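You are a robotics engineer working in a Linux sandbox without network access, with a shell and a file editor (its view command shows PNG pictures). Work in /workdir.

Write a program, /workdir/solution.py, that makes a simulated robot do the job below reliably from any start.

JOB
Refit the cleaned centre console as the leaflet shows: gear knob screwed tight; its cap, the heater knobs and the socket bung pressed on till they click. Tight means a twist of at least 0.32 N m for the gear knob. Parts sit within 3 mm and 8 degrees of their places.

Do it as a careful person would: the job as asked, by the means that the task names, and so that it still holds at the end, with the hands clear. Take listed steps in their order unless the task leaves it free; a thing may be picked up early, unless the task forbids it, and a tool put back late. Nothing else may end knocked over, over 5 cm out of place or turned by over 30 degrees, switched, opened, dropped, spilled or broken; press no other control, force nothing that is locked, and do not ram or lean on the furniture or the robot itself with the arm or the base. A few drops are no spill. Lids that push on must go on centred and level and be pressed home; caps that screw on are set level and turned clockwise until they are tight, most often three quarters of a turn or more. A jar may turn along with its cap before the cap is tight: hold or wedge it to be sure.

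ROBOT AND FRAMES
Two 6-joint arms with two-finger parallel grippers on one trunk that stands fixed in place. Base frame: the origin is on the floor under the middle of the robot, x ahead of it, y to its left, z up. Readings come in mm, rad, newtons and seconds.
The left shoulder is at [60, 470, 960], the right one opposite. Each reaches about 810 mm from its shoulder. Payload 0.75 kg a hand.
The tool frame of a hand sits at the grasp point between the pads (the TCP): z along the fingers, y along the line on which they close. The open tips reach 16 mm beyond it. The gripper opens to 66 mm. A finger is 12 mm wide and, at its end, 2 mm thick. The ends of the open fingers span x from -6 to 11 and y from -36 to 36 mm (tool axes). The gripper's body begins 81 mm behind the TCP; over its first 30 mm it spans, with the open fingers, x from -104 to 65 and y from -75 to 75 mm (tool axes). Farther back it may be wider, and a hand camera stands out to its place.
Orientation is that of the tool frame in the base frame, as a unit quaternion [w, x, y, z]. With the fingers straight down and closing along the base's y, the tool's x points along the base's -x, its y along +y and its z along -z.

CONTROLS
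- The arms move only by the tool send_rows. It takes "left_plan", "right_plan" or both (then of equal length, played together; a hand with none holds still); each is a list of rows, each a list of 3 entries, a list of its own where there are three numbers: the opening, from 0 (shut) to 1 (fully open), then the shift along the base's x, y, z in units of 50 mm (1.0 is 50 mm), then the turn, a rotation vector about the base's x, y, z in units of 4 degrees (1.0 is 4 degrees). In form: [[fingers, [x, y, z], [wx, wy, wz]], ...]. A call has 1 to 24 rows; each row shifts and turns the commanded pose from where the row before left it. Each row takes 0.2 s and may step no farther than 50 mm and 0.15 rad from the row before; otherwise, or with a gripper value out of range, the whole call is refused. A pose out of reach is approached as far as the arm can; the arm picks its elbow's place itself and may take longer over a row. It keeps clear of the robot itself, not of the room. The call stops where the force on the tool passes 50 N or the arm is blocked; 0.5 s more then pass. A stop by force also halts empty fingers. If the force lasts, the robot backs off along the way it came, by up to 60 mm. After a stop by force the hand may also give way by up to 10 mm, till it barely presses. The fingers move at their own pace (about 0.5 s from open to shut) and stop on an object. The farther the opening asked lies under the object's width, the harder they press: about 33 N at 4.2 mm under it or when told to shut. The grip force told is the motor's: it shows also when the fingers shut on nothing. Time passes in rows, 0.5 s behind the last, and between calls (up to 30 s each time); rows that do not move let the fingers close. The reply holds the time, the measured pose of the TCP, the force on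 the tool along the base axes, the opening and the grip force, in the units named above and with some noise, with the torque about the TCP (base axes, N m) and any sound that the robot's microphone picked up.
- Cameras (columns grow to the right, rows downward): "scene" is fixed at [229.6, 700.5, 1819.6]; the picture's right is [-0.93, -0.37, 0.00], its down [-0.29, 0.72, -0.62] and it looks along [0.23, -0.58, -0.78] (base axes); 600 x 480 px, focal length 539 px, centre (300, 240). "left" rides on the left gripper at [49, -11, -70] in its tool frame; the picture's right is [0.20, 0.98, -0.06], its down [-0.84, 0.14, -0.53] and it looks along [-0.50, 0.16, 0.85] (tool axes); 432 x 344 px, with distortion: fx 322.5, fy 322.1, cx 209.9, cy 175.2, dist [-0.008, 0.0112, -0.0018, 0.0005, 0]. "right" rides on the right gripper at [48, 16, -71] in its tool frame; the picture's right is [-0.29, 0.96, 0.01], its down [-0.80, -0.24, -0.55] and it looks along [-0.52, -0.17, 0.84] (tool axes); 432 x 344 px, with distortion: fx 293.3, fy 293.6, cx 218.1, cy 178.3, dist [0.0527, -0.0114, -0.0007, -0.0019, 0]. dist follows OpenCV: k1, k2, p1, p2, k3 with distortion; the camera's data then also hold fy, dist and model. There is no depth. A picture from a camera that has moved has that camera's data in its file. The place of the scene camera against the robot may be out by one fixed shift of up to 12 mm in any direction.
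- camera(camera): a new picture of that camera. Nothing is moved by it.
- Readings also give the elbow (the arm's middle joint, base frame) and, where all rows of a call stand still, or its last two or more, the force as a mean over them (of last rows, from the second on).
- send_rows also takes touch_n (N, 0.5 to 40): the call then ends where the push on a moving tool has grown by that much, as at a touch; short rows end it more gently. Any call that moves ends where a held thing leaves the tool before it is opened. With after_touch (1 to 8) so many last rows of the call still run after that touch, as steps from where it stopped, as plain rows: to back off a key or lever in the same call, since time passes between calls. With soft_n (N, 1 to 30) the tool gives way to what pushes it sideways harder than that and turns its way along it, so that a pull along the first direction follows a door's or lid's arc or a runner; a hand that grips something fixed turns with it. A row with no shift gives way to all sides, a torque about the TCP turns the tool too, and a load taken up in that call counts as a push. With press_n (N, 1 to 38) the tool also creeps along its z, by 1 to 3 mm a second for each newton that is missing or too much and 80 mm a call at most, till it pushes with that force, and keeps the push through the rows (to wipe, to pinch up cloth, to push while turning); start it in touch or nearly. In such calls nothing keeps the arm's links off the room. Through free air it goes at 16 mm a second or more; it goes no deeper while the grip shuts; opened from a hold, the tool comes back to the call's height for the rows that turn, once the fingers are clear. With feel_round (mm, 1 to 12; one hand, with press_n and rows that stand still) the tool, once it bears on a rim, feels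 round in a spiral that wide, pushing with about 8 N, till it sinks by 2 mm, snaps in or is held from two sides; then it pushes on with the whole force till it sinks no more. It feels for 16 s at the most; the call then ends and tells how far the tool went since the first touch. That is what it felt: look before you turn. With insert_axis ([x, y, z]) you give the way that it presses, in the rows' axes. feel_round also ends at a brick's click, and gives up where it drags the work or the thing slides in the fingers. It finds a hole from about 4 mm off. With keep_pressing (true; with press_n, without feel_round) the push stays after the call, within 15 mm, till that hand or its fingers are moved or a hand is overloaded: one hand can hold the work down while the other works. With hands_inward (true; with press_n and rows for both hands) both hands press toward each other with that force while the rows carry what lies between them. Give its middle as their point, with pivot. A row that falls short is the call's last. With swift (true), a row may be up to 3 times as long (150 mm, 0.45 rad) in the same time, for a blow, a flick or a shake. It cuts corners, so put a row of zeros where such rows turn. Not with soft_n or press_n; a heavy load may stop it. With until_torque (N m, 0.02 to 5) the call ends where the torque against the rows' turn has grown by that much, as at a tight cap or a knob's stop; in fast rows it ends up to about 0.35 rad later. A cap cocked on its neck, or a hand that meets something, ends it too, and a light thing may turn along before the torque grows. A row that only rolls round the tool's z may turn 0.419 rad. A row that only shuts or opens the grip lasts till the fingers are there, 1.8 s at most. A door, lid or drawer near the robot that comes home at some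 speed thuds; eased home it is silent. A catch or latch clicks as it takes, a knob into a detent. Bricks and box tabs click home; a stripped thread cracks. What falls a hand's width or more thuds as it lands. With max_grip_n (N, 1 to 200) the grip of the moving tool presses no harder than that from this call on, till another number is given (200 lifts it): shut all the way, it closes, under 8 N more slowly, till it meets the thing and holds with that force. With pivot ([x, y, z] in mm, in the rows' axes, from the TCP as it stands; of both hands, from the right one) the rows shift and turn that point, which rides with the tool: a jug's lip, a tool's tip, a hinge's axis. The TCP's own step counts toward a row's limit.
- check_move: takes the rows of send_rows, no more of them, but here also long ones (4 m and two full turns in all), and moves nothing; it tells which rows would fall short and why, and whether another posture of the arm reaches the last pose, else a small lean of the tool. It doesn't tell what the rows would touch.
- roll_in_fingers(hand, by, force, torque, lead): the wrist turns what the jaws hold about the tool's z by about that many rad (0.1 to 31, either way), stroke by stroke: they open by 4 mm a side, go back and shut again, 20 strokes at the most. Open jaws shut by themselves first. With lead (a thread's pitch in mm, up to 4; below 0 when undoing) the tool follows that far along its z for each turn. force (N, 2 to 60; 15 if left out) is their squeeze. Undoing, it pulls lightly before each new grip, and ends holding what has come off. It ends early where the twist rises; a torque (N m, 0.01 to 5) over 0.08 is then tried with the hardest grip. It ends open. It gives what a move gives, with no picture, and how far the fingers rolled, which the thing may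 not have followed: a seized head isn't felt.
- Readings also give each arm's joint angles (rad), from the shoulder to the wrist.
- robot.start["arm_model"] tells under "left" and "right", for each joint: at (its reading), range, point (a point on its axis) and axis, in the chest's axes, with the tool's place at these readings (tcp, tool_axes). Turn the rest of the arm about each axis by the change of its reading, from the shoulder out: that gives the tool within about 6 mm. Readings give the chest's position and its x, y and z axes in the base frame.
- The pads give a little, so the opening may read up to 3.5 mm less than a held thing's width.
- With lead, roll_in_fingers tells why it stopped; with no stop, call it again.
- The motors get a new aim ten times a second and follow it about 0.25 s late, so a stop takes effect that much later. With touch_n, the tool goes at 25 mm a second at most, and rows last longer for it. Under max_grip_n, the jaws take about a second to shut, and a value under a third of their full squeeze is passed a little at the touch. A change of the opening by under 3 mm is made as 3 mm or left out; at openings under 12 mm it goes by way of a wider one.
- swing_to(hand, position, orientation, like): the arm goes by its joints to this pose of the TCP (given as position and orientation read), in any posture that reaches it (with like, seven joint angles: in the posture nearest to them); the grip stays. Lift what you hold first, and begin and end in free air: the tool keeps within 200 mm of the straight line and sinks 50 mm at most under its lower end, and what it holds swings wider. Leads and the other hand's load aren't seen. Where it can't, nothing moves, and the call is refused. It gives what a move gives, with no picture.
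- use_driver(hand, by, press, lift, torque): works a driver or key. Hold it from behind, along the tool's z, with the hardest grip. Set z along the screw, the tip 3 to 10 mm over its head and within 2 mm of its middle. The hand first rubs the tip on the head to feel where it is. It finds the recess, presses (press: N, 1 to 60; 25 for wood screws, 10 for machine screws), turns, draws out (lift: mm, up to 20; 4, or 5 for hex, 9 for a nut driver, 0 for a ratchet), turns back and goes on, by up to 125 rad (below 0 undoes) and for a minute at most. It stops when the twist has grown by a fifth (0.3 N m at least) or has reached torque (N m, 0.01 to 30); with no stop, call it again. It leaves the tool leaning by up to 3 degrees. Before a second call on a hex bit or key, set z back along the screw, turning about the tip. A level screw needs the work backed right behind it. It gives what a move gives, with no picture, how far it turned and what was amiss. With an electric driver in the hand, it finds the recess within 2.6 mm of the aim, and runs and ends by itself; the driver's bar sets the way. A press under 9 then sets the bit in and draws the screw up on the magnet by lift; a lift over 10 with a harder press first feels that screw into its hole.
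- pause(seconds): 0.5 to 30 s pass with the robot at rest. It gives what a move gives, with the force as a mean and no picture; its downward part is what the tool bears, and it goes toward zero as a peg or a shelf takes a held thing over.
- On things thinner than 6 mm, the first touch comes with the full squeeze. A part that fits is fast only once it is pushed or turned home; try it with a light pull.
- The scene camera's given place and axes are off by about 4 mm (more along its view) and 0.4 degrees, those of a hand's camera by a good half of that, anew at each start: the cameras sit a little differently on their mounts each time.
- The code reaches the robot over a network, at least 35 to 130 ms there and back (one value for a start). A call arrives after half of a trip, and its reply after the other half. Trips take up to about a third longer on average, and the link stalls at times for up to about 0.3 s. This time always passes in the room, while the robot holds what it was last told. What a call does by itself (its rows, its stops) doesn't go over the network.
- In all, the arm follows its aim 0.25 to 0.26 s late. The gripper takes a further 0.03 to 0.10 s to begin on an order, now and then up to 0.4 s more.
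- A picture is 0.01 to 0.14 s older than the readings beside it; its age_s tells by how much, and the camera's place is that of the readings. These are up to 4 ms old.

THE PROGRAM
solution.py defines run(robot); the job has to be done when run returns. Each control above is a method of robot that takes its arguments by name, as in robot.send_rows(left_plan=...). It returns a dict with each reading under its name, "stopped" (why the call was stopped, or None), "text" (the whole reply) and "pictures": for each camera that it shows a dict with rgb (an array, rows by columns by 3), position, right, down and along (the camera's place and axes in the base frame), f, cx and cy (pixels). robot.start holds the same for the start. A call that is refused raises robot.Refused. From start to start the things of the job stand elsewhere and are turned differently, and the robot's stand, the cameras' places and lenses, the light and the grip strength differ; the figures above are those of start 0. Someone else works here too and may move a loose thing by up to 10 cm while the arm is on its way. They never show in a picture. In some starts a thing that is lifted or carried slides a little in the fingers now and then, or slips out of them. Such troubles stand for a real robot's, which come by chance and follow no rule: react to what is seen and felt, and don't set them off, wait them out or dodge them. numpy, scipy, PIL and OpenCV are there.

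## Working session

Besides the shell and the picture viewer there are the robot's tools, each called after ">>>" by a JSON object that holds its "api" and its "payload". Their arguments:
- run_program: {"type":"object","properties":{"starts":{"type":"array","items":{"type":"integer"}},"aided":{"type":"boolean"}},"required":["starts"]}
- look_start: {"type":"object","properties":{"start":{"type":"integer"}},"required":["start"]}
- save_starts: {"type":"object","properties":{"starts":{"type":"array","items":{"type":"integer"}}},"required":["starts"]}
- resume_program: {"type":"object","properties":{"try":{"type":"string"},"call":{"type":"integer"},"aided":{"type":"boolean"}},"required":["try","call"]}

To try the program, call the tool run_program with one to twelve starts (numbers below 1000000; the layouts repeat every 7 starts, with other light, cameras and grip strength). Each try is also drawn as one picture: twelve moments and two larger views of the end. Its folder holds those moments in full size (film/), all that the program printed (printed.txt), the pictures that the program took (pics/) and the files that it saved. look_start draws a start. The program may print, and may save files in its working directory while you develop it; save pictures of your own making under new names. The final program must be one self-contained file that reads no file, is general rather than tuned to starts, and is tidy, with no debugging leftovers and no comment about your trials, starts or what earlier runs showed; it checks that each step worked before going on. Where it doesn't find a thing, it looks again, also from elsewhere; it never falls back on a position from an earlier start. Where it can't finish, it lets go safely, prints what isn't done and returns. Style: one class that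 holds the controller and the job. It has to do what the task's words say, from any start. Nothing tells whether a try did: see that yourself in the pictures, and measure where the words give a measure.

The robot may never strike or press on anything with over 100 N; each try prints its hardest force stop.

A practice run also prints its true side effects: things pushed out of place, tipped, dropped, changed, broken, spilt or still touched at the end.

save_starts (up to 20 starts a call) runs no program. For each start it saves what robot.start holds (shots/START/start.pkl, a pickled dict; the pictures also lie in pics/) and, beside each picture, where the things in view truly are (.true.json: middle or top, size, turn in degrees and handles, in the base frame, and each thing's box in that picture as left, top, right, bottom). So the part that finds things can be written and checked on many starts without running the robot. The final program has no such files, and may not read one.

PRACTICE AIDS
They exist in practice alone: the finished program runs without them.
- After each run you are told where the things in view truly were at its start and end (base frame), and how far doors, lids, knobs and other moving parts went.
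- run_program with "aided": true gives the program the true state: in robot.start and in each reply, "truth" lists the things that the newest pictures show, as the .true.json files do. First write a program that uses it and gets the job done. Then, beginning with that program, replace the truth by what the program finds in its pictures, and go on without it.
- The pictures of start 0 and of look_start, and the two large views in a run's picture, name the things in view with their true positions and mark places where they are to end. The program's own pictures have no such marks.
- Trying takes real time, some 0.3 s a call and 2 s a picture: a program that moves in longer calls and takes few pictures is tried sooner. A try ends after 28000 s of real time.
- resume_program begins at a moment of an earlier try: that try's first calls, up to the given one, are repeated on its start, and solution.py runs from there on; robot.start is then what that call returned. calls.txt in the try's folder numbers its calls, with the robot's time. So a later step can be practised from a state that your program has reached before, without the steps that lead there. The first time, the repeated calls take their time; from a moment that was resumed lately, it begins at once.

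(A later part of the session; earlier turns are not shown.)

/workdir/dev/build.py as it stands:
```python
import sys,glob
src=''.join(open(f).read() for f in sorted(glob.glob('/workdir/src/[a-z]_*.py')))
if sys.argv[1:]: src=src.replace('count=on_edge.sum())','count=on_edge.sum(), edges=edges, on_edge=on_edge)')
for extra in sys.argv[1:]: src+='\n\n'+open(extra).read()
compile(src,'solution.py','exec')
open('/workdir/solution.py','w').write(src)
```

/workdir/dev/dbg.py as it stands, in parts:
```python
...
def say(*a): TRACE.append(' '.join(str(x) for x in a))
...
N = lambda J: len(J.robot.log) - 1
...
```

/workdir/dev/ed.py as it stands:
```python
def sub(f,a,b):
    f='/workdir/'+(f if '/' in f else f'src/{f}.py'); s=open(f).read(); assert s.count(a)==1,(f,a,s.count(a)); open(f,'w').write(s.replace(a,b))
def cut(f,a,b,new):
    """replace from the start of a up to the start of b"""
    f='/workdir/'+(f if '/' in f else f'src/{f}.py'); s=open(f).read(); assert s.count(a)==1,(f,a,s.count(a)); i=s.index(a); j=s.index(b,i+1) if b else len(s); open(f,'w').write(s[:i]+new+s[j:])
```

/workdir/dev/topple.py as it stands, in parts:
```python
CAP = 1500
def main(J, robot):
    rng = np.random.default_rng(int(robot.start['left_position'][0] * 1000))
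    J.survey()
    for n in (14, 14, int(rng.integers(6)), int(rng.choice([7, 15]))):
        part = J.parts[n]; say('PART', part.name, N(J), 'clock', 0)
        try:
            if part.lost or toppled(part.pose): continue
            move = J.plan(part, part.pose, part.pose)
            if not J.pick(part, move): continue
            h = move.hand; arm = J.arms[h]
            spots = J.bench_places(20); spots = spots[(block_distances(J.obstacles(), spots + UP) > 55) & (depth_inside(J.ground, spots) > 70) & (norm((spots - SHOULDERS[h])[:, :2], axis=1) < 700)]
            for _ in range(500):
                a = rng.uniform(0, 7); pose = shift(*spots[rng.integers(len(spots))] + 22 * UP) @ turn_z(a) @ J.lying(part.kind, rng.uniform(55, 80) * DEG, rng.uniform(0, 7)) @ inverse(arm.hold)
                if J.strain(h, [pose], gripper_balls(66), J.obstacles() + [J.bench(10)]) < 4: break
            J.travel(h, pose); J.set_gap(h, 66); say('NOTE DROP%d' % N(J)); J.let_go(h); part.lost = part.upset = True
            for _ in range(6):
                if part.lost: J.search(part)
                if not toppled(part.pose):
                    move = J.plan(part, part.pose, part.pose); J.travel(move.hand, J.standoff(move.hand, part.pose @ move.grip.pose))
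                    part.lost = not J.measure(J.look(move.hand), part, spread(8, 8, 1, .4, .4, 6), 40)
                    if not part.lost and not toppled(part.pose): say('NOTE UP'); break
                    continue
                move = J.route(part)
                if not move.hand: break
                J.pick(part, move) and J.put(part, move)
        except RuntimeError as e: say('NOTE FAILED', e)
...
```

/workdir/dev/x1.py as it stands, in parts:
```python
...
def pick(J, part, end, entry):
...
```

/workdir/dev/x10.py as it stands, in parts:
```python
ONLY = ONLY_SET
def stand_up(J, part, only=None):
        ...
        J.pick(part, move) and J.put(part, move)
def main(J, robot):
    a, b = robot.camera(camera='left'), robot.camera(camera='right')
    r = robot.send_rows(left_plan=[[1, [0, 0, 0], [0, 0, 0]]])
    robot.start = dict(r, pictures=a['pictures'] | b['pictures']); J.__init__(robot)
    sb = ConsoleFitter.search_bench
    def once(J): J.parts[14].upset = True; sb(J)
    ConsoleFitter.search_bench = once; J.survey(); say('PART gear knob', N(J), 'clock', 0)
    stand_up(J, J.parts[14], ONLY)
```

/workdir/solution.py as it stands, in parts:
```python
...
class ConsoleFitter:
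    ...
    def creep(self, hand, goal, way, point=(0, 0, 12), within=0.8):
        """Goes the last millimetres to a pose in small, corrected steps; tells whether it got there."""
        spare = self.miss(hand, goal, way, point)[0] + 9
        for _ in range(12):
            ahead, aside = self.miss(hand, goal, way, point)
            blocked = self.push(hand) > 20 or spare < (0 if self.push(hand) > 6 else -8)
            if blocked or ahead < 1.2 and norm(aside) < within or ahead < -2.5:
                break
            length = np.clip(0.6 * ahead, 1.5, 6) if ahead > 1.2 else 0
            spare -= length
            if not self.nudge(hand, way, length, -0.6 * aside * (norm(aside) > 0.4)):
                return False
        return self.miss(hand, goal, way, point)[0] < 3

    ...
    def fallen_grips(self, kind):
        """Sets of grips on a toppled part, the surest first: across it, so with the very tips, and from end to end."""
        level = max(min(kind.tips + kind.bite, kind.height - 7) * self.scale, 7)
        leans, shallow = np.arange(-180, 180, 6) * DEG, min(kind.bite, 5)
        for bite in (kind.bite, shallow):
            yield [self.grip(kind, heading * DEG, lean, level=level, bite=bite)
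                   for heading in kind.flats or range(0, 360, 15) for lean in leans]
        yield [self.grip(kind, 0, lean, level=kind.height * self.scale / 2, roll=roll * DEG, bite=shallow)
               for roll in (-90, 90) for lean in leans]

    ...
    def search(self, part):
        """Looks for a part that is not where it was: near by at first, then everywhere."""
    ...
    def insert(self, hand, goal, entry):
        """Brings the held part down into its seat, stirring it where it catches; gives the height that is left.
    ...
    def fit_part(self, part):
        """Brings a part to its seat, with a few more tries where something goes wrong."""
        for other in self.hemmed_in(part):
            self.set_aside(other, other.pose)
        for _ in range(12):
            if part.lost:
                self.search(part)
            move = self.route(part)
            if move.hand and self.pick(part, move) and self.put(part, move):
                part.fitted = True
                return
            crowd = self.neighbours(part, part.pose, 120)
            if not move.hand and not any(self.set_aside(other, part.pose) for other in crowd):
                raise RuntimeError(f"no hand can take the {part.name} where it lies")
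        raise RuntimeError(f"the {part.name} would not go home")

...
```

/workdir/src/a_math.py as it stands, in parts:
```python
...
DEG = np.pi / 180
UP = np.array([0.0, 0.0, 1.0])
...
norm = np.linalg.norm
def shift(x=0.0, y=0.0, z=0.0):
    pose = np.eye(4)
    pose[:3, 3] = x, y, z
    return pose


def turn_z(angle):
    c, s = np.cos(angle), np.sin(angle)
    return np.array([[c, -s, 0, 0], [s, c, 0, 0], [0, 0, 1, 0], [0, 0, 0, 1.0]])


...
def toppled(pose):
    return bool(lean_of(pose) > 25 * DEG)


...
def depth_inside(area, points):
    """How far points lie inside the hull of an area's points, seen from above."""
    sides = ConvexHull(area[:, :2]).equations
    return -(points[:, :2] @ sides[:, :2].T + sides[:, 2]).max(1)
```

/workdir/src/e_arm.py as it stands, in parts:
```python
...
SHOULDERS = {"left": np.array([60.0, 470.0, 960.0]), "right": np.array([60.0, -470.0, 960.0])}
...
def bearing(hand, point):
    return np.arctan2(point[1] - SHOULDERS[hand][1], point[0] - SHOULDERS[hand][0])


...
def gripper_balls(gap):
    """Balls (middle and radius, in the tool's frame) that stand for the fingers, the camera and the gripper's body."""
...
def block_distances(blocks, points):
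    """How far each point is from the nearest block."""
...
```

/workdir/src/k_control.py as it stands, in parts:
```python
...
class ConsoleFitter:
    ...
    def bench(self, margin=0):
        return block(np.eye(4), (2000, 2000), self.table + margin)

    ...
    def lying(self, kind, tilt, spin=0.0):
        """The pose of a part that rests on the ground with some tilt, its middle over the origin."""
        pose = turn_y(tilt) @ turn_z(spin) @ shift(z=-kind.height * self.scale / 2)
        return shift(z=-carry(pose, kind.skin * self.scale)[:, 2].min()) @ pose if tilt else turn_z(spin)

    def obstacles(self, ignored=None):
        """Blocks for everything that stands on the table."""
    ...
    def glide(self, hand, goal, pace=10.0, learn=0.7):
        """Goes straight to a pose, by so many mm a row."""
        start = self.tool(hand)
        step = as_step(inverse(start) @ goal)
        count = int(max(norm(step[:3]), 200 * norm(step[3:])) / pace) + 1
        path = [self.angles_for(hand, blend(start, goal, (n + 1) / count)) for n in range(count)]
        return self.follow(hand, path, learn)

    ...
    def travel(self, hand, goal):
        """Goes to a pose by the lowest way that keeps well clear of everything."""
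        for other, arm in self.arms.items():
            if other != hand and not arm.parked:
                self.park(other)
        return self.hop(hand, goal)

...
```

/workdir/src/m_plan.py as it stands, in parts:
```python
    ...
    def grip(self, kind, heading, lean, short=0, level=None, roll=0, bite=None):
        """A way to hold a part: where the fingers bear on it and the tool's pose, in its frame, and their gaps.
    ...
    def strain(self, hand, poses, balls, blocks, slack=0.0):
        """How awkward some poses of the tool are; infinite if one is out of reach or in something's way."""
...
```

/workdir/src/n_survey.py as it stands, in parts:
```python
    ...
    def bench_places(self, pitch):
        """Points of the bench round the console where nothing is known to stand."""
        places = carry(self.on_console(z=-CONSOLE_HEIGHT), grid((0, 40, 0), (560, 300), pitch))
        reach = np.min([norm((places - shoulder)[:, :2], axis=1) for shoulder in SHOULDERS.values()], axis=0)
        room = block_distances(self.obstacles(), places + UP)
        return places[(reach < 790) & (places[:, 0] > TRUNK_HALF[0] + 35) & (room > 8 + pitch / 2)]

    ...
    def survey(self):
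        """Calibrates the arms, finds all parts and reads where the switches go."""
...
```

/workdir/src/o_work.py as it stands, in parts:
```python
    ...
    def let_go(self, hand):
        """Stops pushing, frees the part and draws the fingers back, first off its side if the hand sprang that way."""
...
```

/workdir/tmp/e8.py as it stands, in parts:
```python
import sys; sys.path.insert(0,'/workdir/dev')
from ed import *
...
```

>>> {"api": "resume_program", "payload": {"try": "053_start2004", "call": 27, "aided": true}}

```text
start 2004: the program ran to its end; ended at 300 s after 114 calls; force stops 0; side effects: none; picture: runs/055_start2004/film.png
truly, at the start (base frame, mm): centre console middle [584.0, -61.0, 803.0], turned -88.0 degrees; red switch middle [415.0, 225.0, 755.0], turned -100.0 degrees; blue switch middle [364.0, 31.0, 755.0], turned -50.0 degrees; white switch middle [478.0, 332.0, 755.0], turned -52.0 degrees; orange switch middle [317.0, 90.0, 755.0], turned -109.0 degrees; yellow switch middle [420.0, 319.0, 755.0], turned -87.0 degrees; green switch middle [309.0, 242.0, 755.0], turned -79.0 degrees; cup liner middle [477.0, -387.0, 766.0], turned -85.0 degrees; cup liner middle [543.0, -533.0, 766.0], turned -80.0 degrees; coin holder middle [662.0, -495.0, 756.0], turned -74.0 degrees; gear gaiter middle [602.0, -405.0, 769.0], turned -73.0 degrees; gaiter collar middle [681.0, 296.0, 746.0], turned -103.0 degrees; gear knob middle [743.0, -304.0, 765.0], turned -68.0 degrees; knob cap middle [673.0, -346.0, 749.0], turned -90.0 degrees; heater knob middle [557.0, 239.0, 751.0], turned -44.0 degrees; heater knob middle [475.0, 240.0, 751.0], turned -80.0 degrees
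truly, at the end (base frame, mm): centre console middle [584.0, -61.0, 803.0], turned -88.0 degrees; red switch middle [415.0, 225.0, 755.0], turned -100.0 degrees; blue switch middle [364.0, 31.0, 755.0], turned -50.0 degrees; white switch middle [478.0, 332.0, 755.0], turned -52.0 degrees; orange switch middle [317.0, 90.0, 755.0], turned -109.0 degrees; yellow switch middle [420.0, 319.0, 755.0], turned -87.0 degrees; green switch middle [309.0, 242.0, 755.0], turned -79.0 degrees; cup liner middle [543.0, -533.0, 766.0], turned -80.0 degrees; coin holder middle [662.0, -495.0, 756.0], turned -74.0 degrees; gear gaiter middle [602.0, -405.0, 769.0], turned -73.0 degrees; gaiter collar middle [681.0, 296.0, 746.0], turned -103.0 degrees; gear knob middle [445.0, -237.0, 765.0], turned 117.0 degrees; knob cap middle [673.0, -346.0, 749.0], turned -90.0 degrees; heater knob middle [557.0, 239.0, 751.0], turned -44.0 degrees; heater knob middle [475.0, 240.0, 751.0], turned -80.0 degrees; socket bung middle [698.0, 205.0, 757.0], turned -58.0 degrees
real 181s
```

```bash
cd /workdir && sed -n '/^PART/,$p' runs/055_start2004/trace.txt | cut -c1-200; grep "gear knob" runs/055_start2004/trace.txt | cut -c1-250; sed 's/ONLY_SET/2/' dev/x10.py > tmp/x.py; python dev/build.py dev/dbg.py tmp/x.py
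```

```text
PART gear knob 74 clock 0
  route 74 right lean 60 cost 7.9 entry 0.0 [ 440.  -240.   740.5] 1.5s
NOTE far673 across bite5
    measure 76 True [ 0.3 -0.7  0.4 -0.3 -0.1  0. ] 0.85 0.85 0.85 0.50 0.50 0.40 seen 1.00 TRUE-est [2.4 1.  0.5] tilt 68
    creep 85 True 8 -0.1 [-0.4  0.1 -0.2]
    hold 88 True [ 0.1 -0.1  0.2  0.  -0.  -0. ] 0.79 0.79 0.79 seen 0.80 gap 45.6/45.5 TRUE-est [1.2 0.8 0.8] tilt 69
    hold 92 True [ 0.1  0.   0.   0.   0.  -0. ] 0.78 0.78 0.78 seen 0.79 gap 45.6/45.5 TRUE-est [ 0.7 -0.3 -1.4] tilt 1
    creep 97 True 4 0.6 [-0.1 -0.1  0. ]
    sink 100 3 left 0.8 [-0.2 -0.8] [-8. -7. 13.]
    insert 100 left 0.8
    measure 114 True [ 0.2 -0.8 -0.1  0.1 -0.   0. ] 0.79 0.79 0.79 0.31 0.26 0.27 seen 1.00 TRUE-est [ 1.3 -0.6 -0.2] tilt 0
NOTE UP
    cand 22 gear knob 30642 0.71@[ 729 -393  751]/68 0.71@[ 729 -393  751]/69 0.59@[ 709 -390  752]/77
   gear knob False [ 729.1 -393.2  751.4] -73 [11 10  9]
PART gear knob 74 clock 0
```

>>> {"api": "resume_program", "payload": {"try": "053_start2004", "call": 27, "aided": true}}

```text
start 2004: the program ran to its end; ended at 296 s after 111 calls; force stops 0; side effects: none; picture: runs/056_start2004/film.png
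truly, at the start (base frame, mm): centre console middle [584.0, -61.0, 803.0], turned -88.0 degrees; red switch middle [415.0, 225.0, 755.0], turned -100.0 degrees; blue switch middle [364.0, 31.0, 755.0], turned -50.0 degrees; white switch middle [478.0, 332.0, 755.0], turned -52.0 degrees; orange switch middle [317.0, 90.0, 755.0], turned -109.0 degrees; yellow switch middle [420.0, 319.0, 755.0], turned -87.0 degrees; green switch middle [309.0, 242.0, 755.0], turned -79.0 degrees; cup liner middle [477.0, -387.0, 766.0], turned -85.0 degrees; cup liner middle [543.0, -533.0, 766.0], turned -80.0 degrees; coin holder middle [662.0, -495.0, 756.0], turned -74.0 degrees; gear gaiter middle [602.0, -405.0, 769.0], turned -73.0 degrees; gaiter collar middle [681.0, 296.0, 746.0], turned -103.0 degrees; gear knob middle [743.0, -304.0, 765.0], turned -68.0 degrees; knob cap middle [673.0, -346.0, 749.0], turned -90.0 degrees; heater knob middle [557.0, 239.0, 751.0], turned -44.0 degrees; heater knob middle [475.0, 240.0, 751.0], turned -80.0 degrees
truly, at the end (base frame, mm): centre console middle [584.0, -61.0, 803.0], turned -88.0 degrees; red switch middle [415.0, 225.0, 755.0], turned -100.0 degrees; blue switch middle [364.0, 31.0, 755.0], turned -50.0 degrees; white switch middle [478.0, 332.0, 755.0], turned -52.0 degrees; orange switch middle [317.0, 90.0, 755.0], turned -109.0 degrees; yellow switch middle [420.0, 319.0, 755.0], turned -87.0 degrees; green switch middle [309.0, 242.0, 755.0], turned -79.0 degrees; cup liner middle [543.0, -533.0, 766.0], turned -80.0 degrees; coin holder middle [662.0, -495.0, 756.0], turned -74.0 degrees; gear gaiter middle [602.0, -405.0, 769.0], turned -73.0 degrees; gaiter collar middle [681.0, 296.0, 746.0], turned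 -103.0 degrees; gear knob middle [448.0, -235.0, 765.0], turned 122.0 degrees; knob cap middle [673.0, -346.0, 749.0], turned -90.0 degrees; heater knob middle [557.0, 239.0, 751.0], turned -44.0 degrees; heater knob middle [475.0, 240.0, 751.0], turned -80.0 degrees; socket bung middle [698.0, 205.0, 757.0], turned -58.0 degrees
real 181s
```

```bash
cd /workdir && sed -n '/^PART/,$p' runs/056_start2004/trace.txt | cut -c1-200
```

```text
PART gear knob 75 clock 0
  route 75 right lean 60 cost 7.3 entry 0.0 [ 440.  -240.   740.6] 1.7s
NOTE far673 across bite5
    measure 77 True [-0.1 -0.4  0.6 -0.   0.3 -0. ] 0.86 0.86 0.33 0.50 0.48 0.49 seen 1.00 TRUE-est [2.  0.8 0.5] tilt 68
    creep 84 True 6 1.1 [-0.  -0.2 -0. ]
    hold 87 True [ 0.  -0.1 -0.4  0.  -0.  -0. ] 0.79 0.79 0.79 seen 0.80 gap 45.6/45.5 TRUE-est [1.4 0.6 0.8] tilt 68
    hold 91 True [ 0.1 -0.1 -0.   0.   0.1  0. ] 0.79 0.79 0.79 seen 0.81 gap 45.6/45.5 TRUE-est [ 0.8  0.2 -1.7] tilt 1
    creep 96 True 4 0.1 [-0.3  0.2  0. ]
    sink 99 3 left 0.9 [-0.1 -0.1] [-10. -10.  15.]
    insert 99 left 0.9
    measure 111 True [-0.9 -3.9 -0.1  0.  -0.   0. ] 0.79 0.79 0.79 0.29 0.28 0.28 seen 1.00 TRUE-est [ 1.7 -0.4 -0.2] tilt 0
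NOTE UP
```

```bash
cd /workdir && python - <<'E'
s=open('dev/x10.py').read().split('def main')[0].replace('ONLY_SET','2')
s+='''
CAP = 1500
def main(J, robot):
    rng = np.random.default_rng(int(robot.start['left_position'][0] * 1000))
    J.survey(); part = J.parts[14]
    for only in (2, 2, 1, None):
        say('PART', part.name, N(J), 'clock', 0)
        try:
            if part.lost or toppled(part.pose): continue
            spots = J.bench_places(10); r = norm((spots - SHOULDERS['right'])[:, :2], axis=1); part.lost = True
            spots = spots[(block_distances(J.obstacles(), spots + UP) > 48) & (depth_inside(J.ground, spots) > 40) & (r > 630) & (r < 725) & (spots[:, 1] < -200)]; part.lost = False
            blocks = J.obstacles(part) + [J.bench()]; h = 'right'; best = None
            for _ in range(6000):
                g = J.grip(part.kind, rng.uniform(0, 7), rng.uniform(0, 70) * DEG); s = spots[rng.integers(len(spots))]
                end = shift(*s + 9 * UP) @ turn_z(bearing(h, s) + rng.choice([-1, 1]) * rng.uniform(60, 110) * DEG) @ J.lying(part.kind, 72 * DEG, rng.uniform(0, 7))
                c = J.strain(h, [end @ g.pose], gripper_balls(g.loose), blocks)
                if c < 9: c += J.strain(h, [part.pose @ g.pose, part.pose @ g.pose @ shift(z=-30)], gripper_balls(g.loose), blocks)
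                else: continue
                if c < 14 and (best is None or c < best[0]): best = c, g, end
            if best is None: say('NOTE NODROP'); continue
            c, g, end = best
            if not J.pick(part, Record(hand=h, grip=g)): continue
            J.travel(h, shift(z=20) @ end @ g.pose); J.glide(h, end @ g.pose); say('NOTE DROP%d' % N(J)); J.let_go(h); part.lost = part.upset = True
            stand_up(J, part, only)
        except RuntimeError as e: say('NOTE FAILED', e)
'''
open('dev/x11.py','w').write(s)
E
python dev/build.py dev/dbg.py dev/x11.py
```

```text
(no output)
```

>>> {"api": "run_program", "payload": {"starts": [181,182,183,184,186,187], "aided": true}}

```text
start 181: the program ran to its end; ended at 610 s after 403 calls; force stops 0; side effects: none; picture: runs/057_start181/film.png
truly, at the start (base frame, mm): centre console middle [533.0, -30.0, 785.0], turned -69.0 degrees; red switch middle [468.0, 206.0, 742.0], turned -73.0 degrees; blue switch middle [380.0, 196.0, 742.0], turned -72.0 degrees; green switch middle [403.0, 279.0, 742.0], turned -90.0 degrees; orange switch middle [320.0, 217.0, 742.0], turned -73.0 degrees; white switch middle [280.0, 336.0, 742.0], turned -113.0 degrees; yellow switch middle [332.0, 343.0, 742.0], turned -44.0 degrees; cup liner middle [410.0, -238.0, 753.0], turned -56.0 degrees; cup liner middle [479.0, -333.0, 753.0], turned -49.0 degrees; coin holder middle [572.0, -411.0, 743.0], turned -46.0 degrees; gear gaiter middle [572.0, -288.0, 755.0], turned -58.0 degrees; gaiter collar middle [668.0, 382.0, 735.0], turned -70.0 degrees; gear knob middle [675.0, -252.0, 752.0], turned -99.0 degrees; knob cap middle [744.0, -391.0, 737.0], turned -107.0 degrees; heater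 knob middle [523.0, 309.0, 740.0], turned -83.0 degrees; heater knob middle [570.0, 346.0, 740.0], turned -102.0 degrees
truly, at the end (base frame, mm): centre console middle [533.0, -30.0, 785.0], turned -69.0 degrees; blue switch middle [380.0, 196.0, 742.0], turned -72.0 degrees; orange switch middle [320.0, 217.0, 742.0], turned -73.0 degrees; white switch middle [280.0, 336.0, 742.0], turned -113.0 degrees; cup liner middle [410.0, -238.0, 753.0], turned -56.0 degrees; cup liner middle [479.0, -333.0, 753.0], turned -49.0 degrees; coin holder middle [572.0, -411.0, 743.0], turned -46.0 degrees; gear gaiter middle [572.0, -288.0, 755.0], turned -58.0 degrees; gaiter collar middle [668.0, 382.0, 735.0], turned -70.0 degrees; gear knob middle [383.0, -156.0, 752.0], turned -42.0 degrees; knob cap middle [744.0, -391.0, 737.0], turned -107.0 degrees; heater knob middle [523.0, 309.0, 740.0], turned -83.0 degrees; heater knob middle [570.0, 346.0, 740.0], turned -102.0 degrees; socket bung middle [645.0, 319.0, 744.0], turned -99.0 degrees
real 550s

start 182: the program ran to its end; ended at 165 s after 85 calls; force stops 0; side effects: none; picture: runs/057_start182/film.png
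truly, at the start (base frame, mm): centre console middle [547.0, -70.0, 805.0], turned -80.0 degrees; red switch middle [545.0, 271.0, 755.0], turned -105.0 degrees; blue switch middle [446.0, 196.0, 755.0], turned -82.0 degrees; yellow switch middle [451.0, 373.0, 755.0], turned -102.0 degrees; orange switch middle [515.0, 212.0, 755.0], turned -132.0 degrees; green switch middle [519.0, 332.0, 755.0], turned -91.0 degrees; white switch middle [487.0, 259.0, 755.0], turned -85.0 degrees; cup liner middle [488.0, -359.0, 767.0], turned -78.0 degrees; cup liner middle [411.0, -478.0, 767.0], turned -82.0 degrees; coin holder middle [538.0, -497.0, 757.0], turned -74.0 degrees; gear gaiter middle [605.0, -371.0, 771.0], turned -100.0 degrees; gaiter collar middle [746.0, 319.0, 747.0], turned -89.0 degrees; gear knob middle [731.0, -341.0, 766.0], turned -93.0 degrees; knob cap middle [705.0, -502.0, 749.0], turned -100.0 degrees; heater knob middle [642.0, 216.0, 752.0], turned -97.0 degrees; heater knob middle [620.0, 314.0, 752.0], turned -83.0 degrees
truly, at the end (base frame, mm): centre console middle [547.0, -70.0, 805.0], turned -80.0 degrees; red switch middle [545.0, 271.0, 755.0], turned -105.0 degrees; blue switch middle [446.0, 196.0, 755.0], turned -82.0 degrees; yellow switch middle [451.0, 373.0, 755.0], turned -102.0 degrees; orange switch middle [515.0, 212.0, 755.0], turned -132.0 degrees; green switch middle [519.0, 332.0, 755.0], turned -91.0 degrees; white switch middle [487.0, 259.0, 755.0], turned -85.0 degrees; cup liner middle [488.0, -359.0, 767.0], turned -78.0 degrees; cup liner middle [411.0, -478.0, 767.0], turned -82.0 degrees; coin holder middle [538.0, -497.0, 757.0], turned -74.0 degrees; gear gaiter middle [605.0, -371.0, 771.0],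 turned -100.0 degrees; gaiter collar middle [746.0, 319.0, 747.0], turned -89.0 degrees; gear knob middle [731.0, -341.0, 766.0], turned -93.0 degrees; knob cap middle [705.0, -502.0, 749.0], turned -100.0 degrees; heater knob middle [642.0, 216.0, 752.0], turned -97.0 degrees; heater knob middle [620.0, 314.0, 752.0], turned -83.0 degrees
real 243s

start 183: the program ran to its end; ended at 180 s after 81 calls; force stops 0; side effects: none; picture: runs/057_start183/film.png
truly, at the start (base frame, mm): centre console middle [504.0, -127.0, 789.0], turned -76.0 degrees; red switch middle [351.0, 226.0, 743.0], turned -100.0 degrees; blue switch middle [277.0, 12.0, 743.0], turned -88.0 degrees; yellow switch middle [360.0, 342.0, 743.0], turned -91.0 degrees; orange switch middle [253.0, 59.0, 743.0], turned -126.0 degrees; green switch middle [316.0, 84.0, 743.0], turned -124.0 degrees; white switch middle [307.0, 281.0, 743.0], turned -97.0 degrees; cup liner middle [373.0, -375.0, 754.0], turned -84.0 degrees; cup liner middle [423.0, -473.0, 754.0], turned -51.0 degrees; coin holder middle [608.0, -530.0, 744.0], turned -64.0 degrees; gear gaiter middle [548.0, -406.0, 757.0], turned -70.0 degrees; gaiter collar middle [599.0, 325.0, 735.0], turned -51.0 degrees; gear knob middle [723.0, -258.0, 753.0], turned -103.0 degrees; knob cap middle [722.0, -393.0, 738.0], turned -93.0 degrees; heater knob middle [429.0, 133.0, 740.0], turned -87.0 degrees; heater knob middle [446.0, 207.0, 740.0], turned -114.0 degrees
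truly, at the end (base frame, mm): centre console middle [504.0, -127.0, 789.0], turned -76.0 degrees; red switch middle [351.0, 226.0, 743.0], turned -100.0 degrees; blue switch middle [277.0, 12.0, 743.0], turned -88.0 degrees; yellow switch middle [360.0, 342.0, 743.0], turned -91.0 degrees; orange switch middle [253.0, 59.0, 743.0], turned -126.0 degrees; green switch middle [316.0, 84.0, 743.0], turned -124.0 degrees; white switch middle [307.0, 281.0, 743.0], turned -97.0 degrees; cup liner middle [373.0, -375.0, 754.0], turned -84.0 degrees; cup liner middle [423.0, -473.0, 754.0], turned -51.0 degrees; coin holder middle [608.0, -530.0, 744.0], turned -64.0 degrees; gear gaiter middle [548.0, -406.0, 757.0], turned -70.0 degrees; gaiter collar middle [599.0, 325.0, 735.0], turned -51.0 degrees; gear knob middle [723.0, -258.0, 753.0], turned -103.0 degrees; knob cap middle [722.0, -393.0, 738.0], turned -93.0 degrees; heater knob middle [429.0, 133.0, 740.0], turned -87.0 degrees; heater knob middle [446.0, 207.0, 740.0], turned -114.0 degrees
real 165s

start 184: the program ran to its end; ended at 213 s after 90 calls; force stops 0; side effects: none; picture: runs/057_start184/film.png
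truly, at the start (base frame, mm): centre console middle [585.0, -60.0, 803.0], turned -88.0 degrees; red switch middle [415.0, 225.0, 755.0], turned -99.0 degrees; blue switch middle [363.0, 32.0, 755.0], turned -50.0 degrees; white switch middle [478.0, 332.0, 755.0], turned -52.0 degrees; orange switch middle [317.0, 90.0, 755.0], turned -109.0 degrees; yellow switch middle [420.0, 319.0, 755.0], turned -87.0 degrees; green switch middle [308.0, 242.0, 755.0], turned -79.0 degrees; cup liner middle [477.0, -387.0, 766.0], turned -85.0 degrees; cup liner middle [543.0, -533.0, 766.0], turned -80.0 degrees; coin holder middle [662.0, -494.0, 756.0], turned -74.0 degrees; gear gaiter middle [602.0, -405.0, 769.0], turned -73.0 degrees; gaiter collar middle [681.0, 296.0, 746.0], turned -103.0 degrees; gear knob middle [743.0, -303.0, 765.0], turned -68.0 degrees; knob cap middle [673.0, -346.0, 749.0], turned -90.0 degrees; heater knob middle [556.0, 239.0, 751.0], turned -44.0 degrees; heater knob middle [474.0, 240.0, 751.0], turned -80.0 degrees
truly, at the end (base frame, mm): centre console middle [585.0, -60.0, 803.0], turned -88.0 degrees; red switch middle [415.0, 225.0, 755.0], turned -99.0 degrees; blue switch middle [363.0, 32.0, 755.0], turned -50.0 degrees; white switch middle [478.0, 332.0, 755.0], turned -52.0 degrees; orange switch middle [317.0, 90.0, 755.0], turned -109.0 degrees; yellow switch middle [420.0, 319.0, 755.0], turned -87.0 degrees; green switch middle [308.0, 242.0, 755.0], turned -79.0 degrees; cup liner middle [477.0, -387.0, 766.0], turned -85.0 degrees; cup liner middle [543.0, -533.0, 766.0], turned -80.0 degrees; coin holder middle [662.0, -494.0, 756.0], turned -74.0 degrees; gear gaiter middle [602.0, -405.0, 769.0], turned -73.0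 degrees; gaiter collar middle [681.0, 296.0, 746.0], turned -103.0 degrees; gear knob middle [743.0, -303.0, 765.0], turned -68.0 degrees; knob cap middle [673.0, -346.0, 749.0], turned -90.0 degrees; heater knob middle [556.0, 239.0, 751.0], turned -44.0 degrees; heater knob middle [474.0, 240.0, 751.0], turned -80.0 degrees
real 258s

start 186: the program ran to its end; ended at 181 s after 80 calls; force stops 0; side effects: none; picture: runs/057_start186/film.png
truly, at the start (base frame, mm): centre console middle [521.0, -13.0, 801.0], turned -100.0 degrees; red switch middle [486.0, 324.0, 755.0], turned -73.0 degrees; blue switch middle [427.0, 225.0, 755.0], turned -89.0 degrees; green switch middle [390.0, 313.0, 755.0], turned -72.0 degrees; orange switch middle [491.0, 245.0, 755.0], turned -103.0 degrees; white switch middle [372.0, 374.0, 755.0], turned -93.0 degrees; yellow switch middle [406.0, 441.0, 755.0], turned -48.0 degrees; cup liner middle [493.0, -314.0, 766.0], turned -74.0 degrees; cup liner middle [506.0, -438.0, 766.0], turned -46.0 degrees; coin holder middle [619.0, -435.0, 756.0], turned -90.0 degrees; gear gaiter middle [587.0, -311.0, 769.0], turned -81.0 degrees; gaiter collar middle [628.0, 360.0, 747.0], turned -62.0 degrees; gear knob middle [686.0, -283.0, 765.0], turned -115.0 degrees; knob cap middle [797.0, -351.0, 750.0], turned -53.0 degrees; heater knob middle [667.0, 288.0, 752.0], turned -74.0 degrees; heater knob middle [496.0, 398.0, 752.0], turned -98.0 degrees
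truly, at the end (base frame, mm): centre console middle [521.0, -13.0, 801.0], turned -100.0 degrees; red switch middle [486.0, 324.0, 755.0], turned -73.0 degrees; blue switch middle [427.0, 225.0, 755.0], turned -89.0 degrees; green switch middle [390.0, 313.0, 755.0], turned -72.0 degrees; orange switch middle [491.0, 245.0, 755.0], turned -103.0 degrees; white switch middle [372.0, 374.0, 755.0], turned -93.0 degrees; yellow switch middle [406.0, 441.0, 755.0], turned -48.0 degrees; cup liner middle [493.0, -314.0, 766.0], turned -74.0 degrees; cup liner middle [506.0, -438.0, 766.0], turned -46.0 degrees; coin holder middle [619.0, -435.0, 756.0], turned -90.0 degrees; gear gaiter middle [587.0, -311.0, 769.0], turned -81.0 degrees; gaiter collar middle [628.0, 360.0, 747.0], turned -62.0 degrees; gear knob middle [686.0, -283.0, 765.0], turned -115.0 degrees; knob cap middle [797.0, -351.0, 750.0], turned -53.0 degrees; heater knob middle [667.0, 288.0, 752.0], turned -74.0 degrees; heater knob middle [496.0, 398.0, 752.0], turned -98.0 degrees
real 244s

start 187: the program ran to its end; ended at 417 s after 229 calls; force stops 0; side effects: none; picture: runs/057_start187/film.png
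truly, at the start (base frame, mm): centre console middle [497.0, -20.0, 805.0], turned -91.0 degrees; red switch middle [423.0, 317.0, 761.0], turned -93.0 degrees; blue switch middle [360.0, 195.0, 761.0], turned -85.0 degrees; green switch middle [377.0, 373.0, 761.0], turned -73.0 degrees; orange switch middle [449.0, 256.0, 761.0], turned -83.0 degrees; white switch middle [461.0, 412.0, 761.0], turned -102.0 degrees; yellow switch middle [384.0, 453.0, 761.0], turned -110.0 degrees; cup liner middle [435.0, -297.0, 771.0], turned -97.0 degrees; cup liner middle [437.0, -403.0, 771.0], turned -79.0 degrees; coin holder middle [589.0, -416.0, 762.0], turned -103.0 degrees; gear gaiter middle [558.0, -323.0, 774.0], turned -76.0 degrees; gaiter collar middle [619.0, 451.0, 753.0], turned -57.0 degrees; gear knob middle [665.0, -291.0, 770.0], turned -88.0 degrees; knob cap middle [733.0, -366.0, 755.0], turned -99.0 degrees; heater knob middle [541.0, 326.0, 758.0], turned -88.0 degrees; heater knob middle [541.0, 407.0, 758.0], turned -66.0 degrees
truly, at the end (base frame, mm): centre console middle [497.0, -20.0, 805.0], turned -91.0 degrees; red switch middle [423.0, 317.0, 761.0], turned -93.0 degrees; blue switch middle [360.0, 195.0, 761.0], turned -85.0 degrees; green switch middle [377.0, 373.0, 761.0], turned -73.0 degrees; orange switch middle [449.0, 256.0, 761.0], turned -83.0 degrees; white switch middle [461.0, 412.0, 761.0], turned -102.0 degrees; yellow switch middle [384.0, 453.0, 761.0], turned -110.0 degrees; cup liner middle [435.0, -297.0, 771.0], turned -97.0 degrees; cup liner middle [437.0, -403.0, 771.0], turned -79.0 degrees; coin holder middle [589.0, -416.0, 762.0], turned -103.0 degrees; gear gaiter middle [558.0, -323.0, 774.0], turned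 -76.0 degrees; gaiter collar middle [619.0, 451.0, 753.0], turned -57.0 degrees; gear knob middle [376.0, 52.0, 767.0], turned -31.0 degrees; knob cap middle [733.0, -366.0, 755.0], turned -99.0 degrees; heater knob middle [541.0, 326.0, 758.0], turned -88.0 degrees; heater knob middle [541.0, 407.0, 758.0], turned -66.0 degrees
real 404s
```

```bash
cd /workdir && for d in runs/057_*; do echo == $d; cat $d/printed.txt; sed -n '/^PART/,$p' $d/trace.txt | grep -E "PART|NOTE|found|hold|!" | cut -c1-150 | sed -E 's/ +/ /g'; done
```

```text
== runs/057_start181
real 550s
PART gear knob 87 clock 0
NOTE NODROP
PART gear knob 87 clock 0
 hold 101 True [-0. -0.2 0.2 -0.1 0.1 -0. ] 0.77 0.76 0.76 seen 0.77 gap 39.4/40.1 TRUE-est [ 0.5 1.1 -0.4] tilt 1
NOTE DROP104
 found 111 [ 684.6 -296.2 740.2] tilt 69 TRUE-est [-0.4 2.2 0.3] tilt 69
NOTE far648 END bite5
 hold 129 True [-0.3 -0.4 0.3 0. 0. -0.1] 0.67 0.74 0.74 seen 0.66 gap 41.5/42.0 TRUE-est [ 0.2 1.4 -1.2] tilt 70
 hold 132 True [-0.1 -0.3 -0.1 0. 0. -0.1] 0.78 0.79 0.79 seen 0.66 gap 41.5/42.0 TRUE-est [ 0.8 -0.4 -0.6] tilt 91
NOTE far435 across bite13
NOTE far431 across bite13
 hold 163 True [ 0.4 -0.2 -0.5 -0.4 -37.3 -0.1] 0.40 0.35 0.36 0.25 0.81 0.80 seen 0.74 gap 38.8/40.1 TRUE-est [ 0.9 0. -0.3] tilt 68
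 hold 167 True [ 0. 0. 0. -0.1 -0. -0. ] 0.79 0.80 0.80 seen 0.72 gap 38.4/40.1 TRUE-est [ 1.1 -0.9 -0.5] tilt 89
NOTE putback167
NOTE far429 across bite13
NOTE far452 across bite13
NOTE far429 across bite13
 hold 203 True [ 0.6 -0.1 -0.3 0.1 0. -0. ] 0.16 0.12 0.35 0.16 0.39 0.21 seen 0.78 gap 38.4/40.1 TRUE-est [ 1.7 -0.1 -0.4] tilt 67
 hold 206 True [ 0.1 -0.1 0.1 0.1 -0.2 0. ] 0.81 0.82 0.82 seen 0.76 gap 38.4/40.1 TRUE-est [ 1. -0.1 0.2] tilt 0
NOTE UP
PART gear knob 228 clock 0
 hold 242 True [ 0.7 0. 1.2 -0.2 -0.3 0. ] 0.71 0.73 0.73 seen 0.81 gap 39.7/40.1 TRUE-est [ 1.3 0.2 -0.5] tilt 0
NOTE DROP245
 found 253 [ 711.1 -484.5 740.2] tilt 68 TRUE-est [-0.4 2.3 0.2] tilt 69
NOTE far651 across bite5
NOTE far634 across bite5
 hold 267 True [-0.3 0.2 -0.1 -0. 0. 0. ] 0.66 0.70 0.71 seen 0.79 gap 40.3/40.1 TRUE-est [ 5.3 13.5 -8.3] tilt 70
 hold 271 True [ 0.1 0. -0.1 -0. 0.1 0. ] 0.08 0.07 0.32 0.40 0.58 0.55 seen 0.79 gap 40.3/40.1 TRUE-est [14.7 -2.8 0.6] tilt 100
NOTE far506 across bite13
 found 296 [449.9 -99.8 740.5] tilt 69 TRUE-est [ 0.4 -0. 0.1] tilt 68
NOTE far537 across bite13
 hold 308 True [-0.2 -0.1 0. 0. -0.1 0. ] 0.08 0.08 0.53 0.54 0.52 0.52 seen 0.77 gap 39.4/40.1 TRUE-est [ 0.4 -1.3 -1. ] tilt 69
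 hold 312 True [-0. -0. 0. -0. -0.3 0. ] 0.83 0.84 0.84 seen 0.79 gap 39.4/40.1 TRUE-est [ 1. -1.2 -0. ] tilt 1
NOTE UP
PART gear knob 330 clock 0
 hold 345 True [ 0.1 -0.1 0.5 0.2 -0. -0. ] 0.72 0.72 0.71 seen 0.78 gap 39.7/40.1 TRUE-est [ 0.9 -0. -0.5] tilt 0
NOTE DROP348
 found 355 [ 701. -525.6 739.8] tilt 67 TRUE-est [0.2 2.8 0. ] tilt 68
NOTE far643 across bite13
 hold 372 True [0. 0. 0.4 0. 0.1 0. ] 0.79 0.79 0.79 seen 0.74 gap 39.1/40.1 TRUE-est [ 0.6 2.7 -1.4] tilt 69
 hold 376 True [-4.8 0.3 2. 0.5 -1. -0. ] 0.37 0.48 0.68 seen 0.68 gap 36.9/40.1 TRUE-est [ 1. -0.6 -0.6] tilt 2
NOTE UP
== runs/057_start182
real 243s
PART gear knob 85 clock 0
NOTE NODROP
PART gear knob 85 clock 0
NOTE NODROP
PART gear knob 85 clock 0
NOTE NODROP
PART gear knob 85 clock 0
NOTE NODROP
== runs/057_start183
real 165s
PART gear knob 81 clock 0
NOTE NODROP
PART gear knob 81 clock 0
NOTE NODROP
PART gear knob 81 clock 0
NOTE NODROP
PART gear knob 81 clock 0
NOTE NODROP
== runs/057_start184
real 258s
PART gear knob 90 clock 0
NOTE NODROP
PART gear knob 90 clock 0
NOTE NODROP
PART gear knob 90 clock 0
NOTE NODROP
PART gear knob 90 clock 0
NOTE NODROP
== runs/057_start186
real 244s
PART gear knob 80 clock 0
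NOTE NODROP
PART gear knob 80 clock 0
NOTE NODROP
PART gear knob 80 clock 0
NOTE NODROP
PART gear knob 80 clock 0
NOTE NODROP
== runs/057_start187
real 404s
PART gear knob 82 clock 0
NOTE NODROP
PART gear knob 82 clock 0
NOTE NODROP
PART gear knob 82 clock 0
NOTE NODROP
PART gear knob 82 clock 0
 hold 95 True [-0. 0.1 0.3 0. 0.4 0. ] 0.74 0.76 0.31 seen 0.78 gap 41.4/41.8 TRUE-est [1. 1.2 0.3] tilt 1
NOTE DROP97
 found 102 [ 710.7 -459.2 760.3] tilt 74 TRUE-est [3.9 1.7 3.2] tilt 74
NOTE far650 across bite5
 hold 114 True [-0. -0.1 -0.2 0. 0.1 -0. ] 0.76 0.77 0.77 seen 0.80 gap 41.8/41.8 TRUE-est [2.7 1.5 2.4] tilt 74
 hold 119 True [-0.1 -0. -0. 0.1 0. 0. ] 0.15 0.20 0.35 0.29 0.47 0.48 seen 0.80 gap 41.8/41.8 TRUE-est [-3.1 -2.5 -2.4] tilt 91
NOTE far560 across bite13
 found 151 [394.9 -16. 761.2] tilt 67 TRUE-est [-2.9 -1.2 -0.2] tilt 68
NOTE far564 across bite5
 hold 172 True [ 2.2 0.1 0.1 0. -1.3 0. ] 0.06 0.06 0.39 0.23 0.34 0.25 seen 0.84 gap 41.4/41.8 TRUE-est [-0.8 1.1 -0.6] tilt 68
 hold 175 True [-0.1 0. -0. -0. 0. -0. ] 0.18 0.15 0.42 0.35 0.28 0.21 seen 0.84 gap 41.4/41.8 TRUE-est [-0.3 0.2 -1. ] tilt 90
NOTE far519 across bite13
NOTE far516 across bite13
 hold 205 True [ 0. 0.1 -0.1 -0.1 -0.2 0. ] 0.70 0.72 0.71 seen 0.77 gap 41.0/41.8 TRUE-est [-1.2 0.2 -1.1] tilt 75
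 hold 209 True [ 0.1 0.1 -0. -0.1 -0.2 0. ] 0.68 0.68 0.68 seen 0.77 gap 41.0/41.8 TRUE-est [-0.2 0.6 -1. ] tilt 89
NOTE far519 across bite13
NOTE far542 across bite13
```

```bash
cd /workdir && python - <<'E'
import sys; sys.path.insert(0,'/workdir/dev')
from ed import *
sub('o_work','''        for _ in range(12):
            if part.lost:
                self.search(part)''','''        for _ in range(20):
            if part.lost:
                self.search(part)''')
sub('o_work','with a few more tries where','with more tries where')
sub('m_plan','the surest first: across it, so with the very tips, and from end to end.','the surest first: across it, across with the tips only, and end to end.')
E
rm -rf tmp/src_v13; cp -r src tmp/src_v13; python dev/build.py && python dev/sig.py; awk 'length>120' solution.py; sed -n 1,22p solution.py; sed -n '/def fallen_grips/,/def route/p' solution.py; du -sh runs; df -h /workdir | tail -1
```

```text
875 calls checked
['Refused', 'as_matrix', 'as_rotvec', 'cache', 'default_rng', 'equations', 'from_matrix', 'from_quat', 'multivariate_normal', 'product', 'send_rows']
"""Refits a centre console as its leaflet shows.

The hand cameras fit outline models to the console, the leaflet and the parts; the console also serves to calibrate the
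soft arms. Each part is measured where it lies, in the fingers and on its seat before the next one is begun.
"""

import functools
import itertools
from types import SimpleNamespace as Record

import cv2
import numpy as np
from scipy.optimize import linear_sum_assignment
from scipy.spatial import ConvexHull
from scipy.spatial.transform import Rotation

# ---------------------------------------------------------------- poses (4 x 4, mm and rad)

DEG = np.pi / 180
UP = np.array([0.0, 0.0, 1.0])
FINGERS_DOWN = np.diag([-1.0, 1.0, -1.0, 1.0])
norm = np.linalg.norm
    def fallen_grips(self, kind):
        """Sets of grips on a toppled part, the surest first: across it, across with the tips only, and end to end."""
        level = max(min(kind.tips + kind.bite, kind.height - 7) * self.scale, 7)
        leans, shallow = np.arange(-180, 180, 6) * DEG, min(kind.bite, 5)
        for bite in (kind.bite, shallow):
            yield [self.grip(kind, heading * DEG, lean, level=level, bite=bite)
                   for heading in kind.flats or range(0, 360, 15) for lean in leans]
        yield [self.grip(kind, 0, lean, level=kind.height * self.scale / 2, roll=roll * DEG, bite=shallow)
               for roll in (-90, 90) for lean in leans]

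    def righting(self, part):
        """A move that stands a toppled part on its foot, or else lays it so that the next one can."""
        blocks, best = self.obstacles(part) + [self.bench()], Record(cost=np.inf, hand=None)
        landings = {hand: list(self.landings(part, hand)) for hand in self.arms}
        for grips in () if part.kind.hollow else self.fallen_grips(part.kind):
            for hand, grip in itertools.product(self.arms, grips):
                balls, way = gripper_balls(grip.loose), np.array([grip.pose, grip.pose @ shift(z=-30)])
                first = part.pose @ way
                taking = self.strain(hand, first, balls, blocks) + self.balked(hand, first[0])
                taking += 10 * first[0, 2, 1] ** 2
                for end, toll in landings[hand] if grip.loose < FULL_GAP else ():
                    cost = taking + toll + (taking + toll < best.cost and self.strain(hand, end @ way, balls, blocks))
                    if cost < best.cost:
                        best = Record(cost=cost, hand=hand, grip=grip, entry=0, height=0, end=end)
            if best.hand:
                break
        return best

    def route(self, part):
2.7G	runs
/dev/vda        252G  4.4G   77G   6% /
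```

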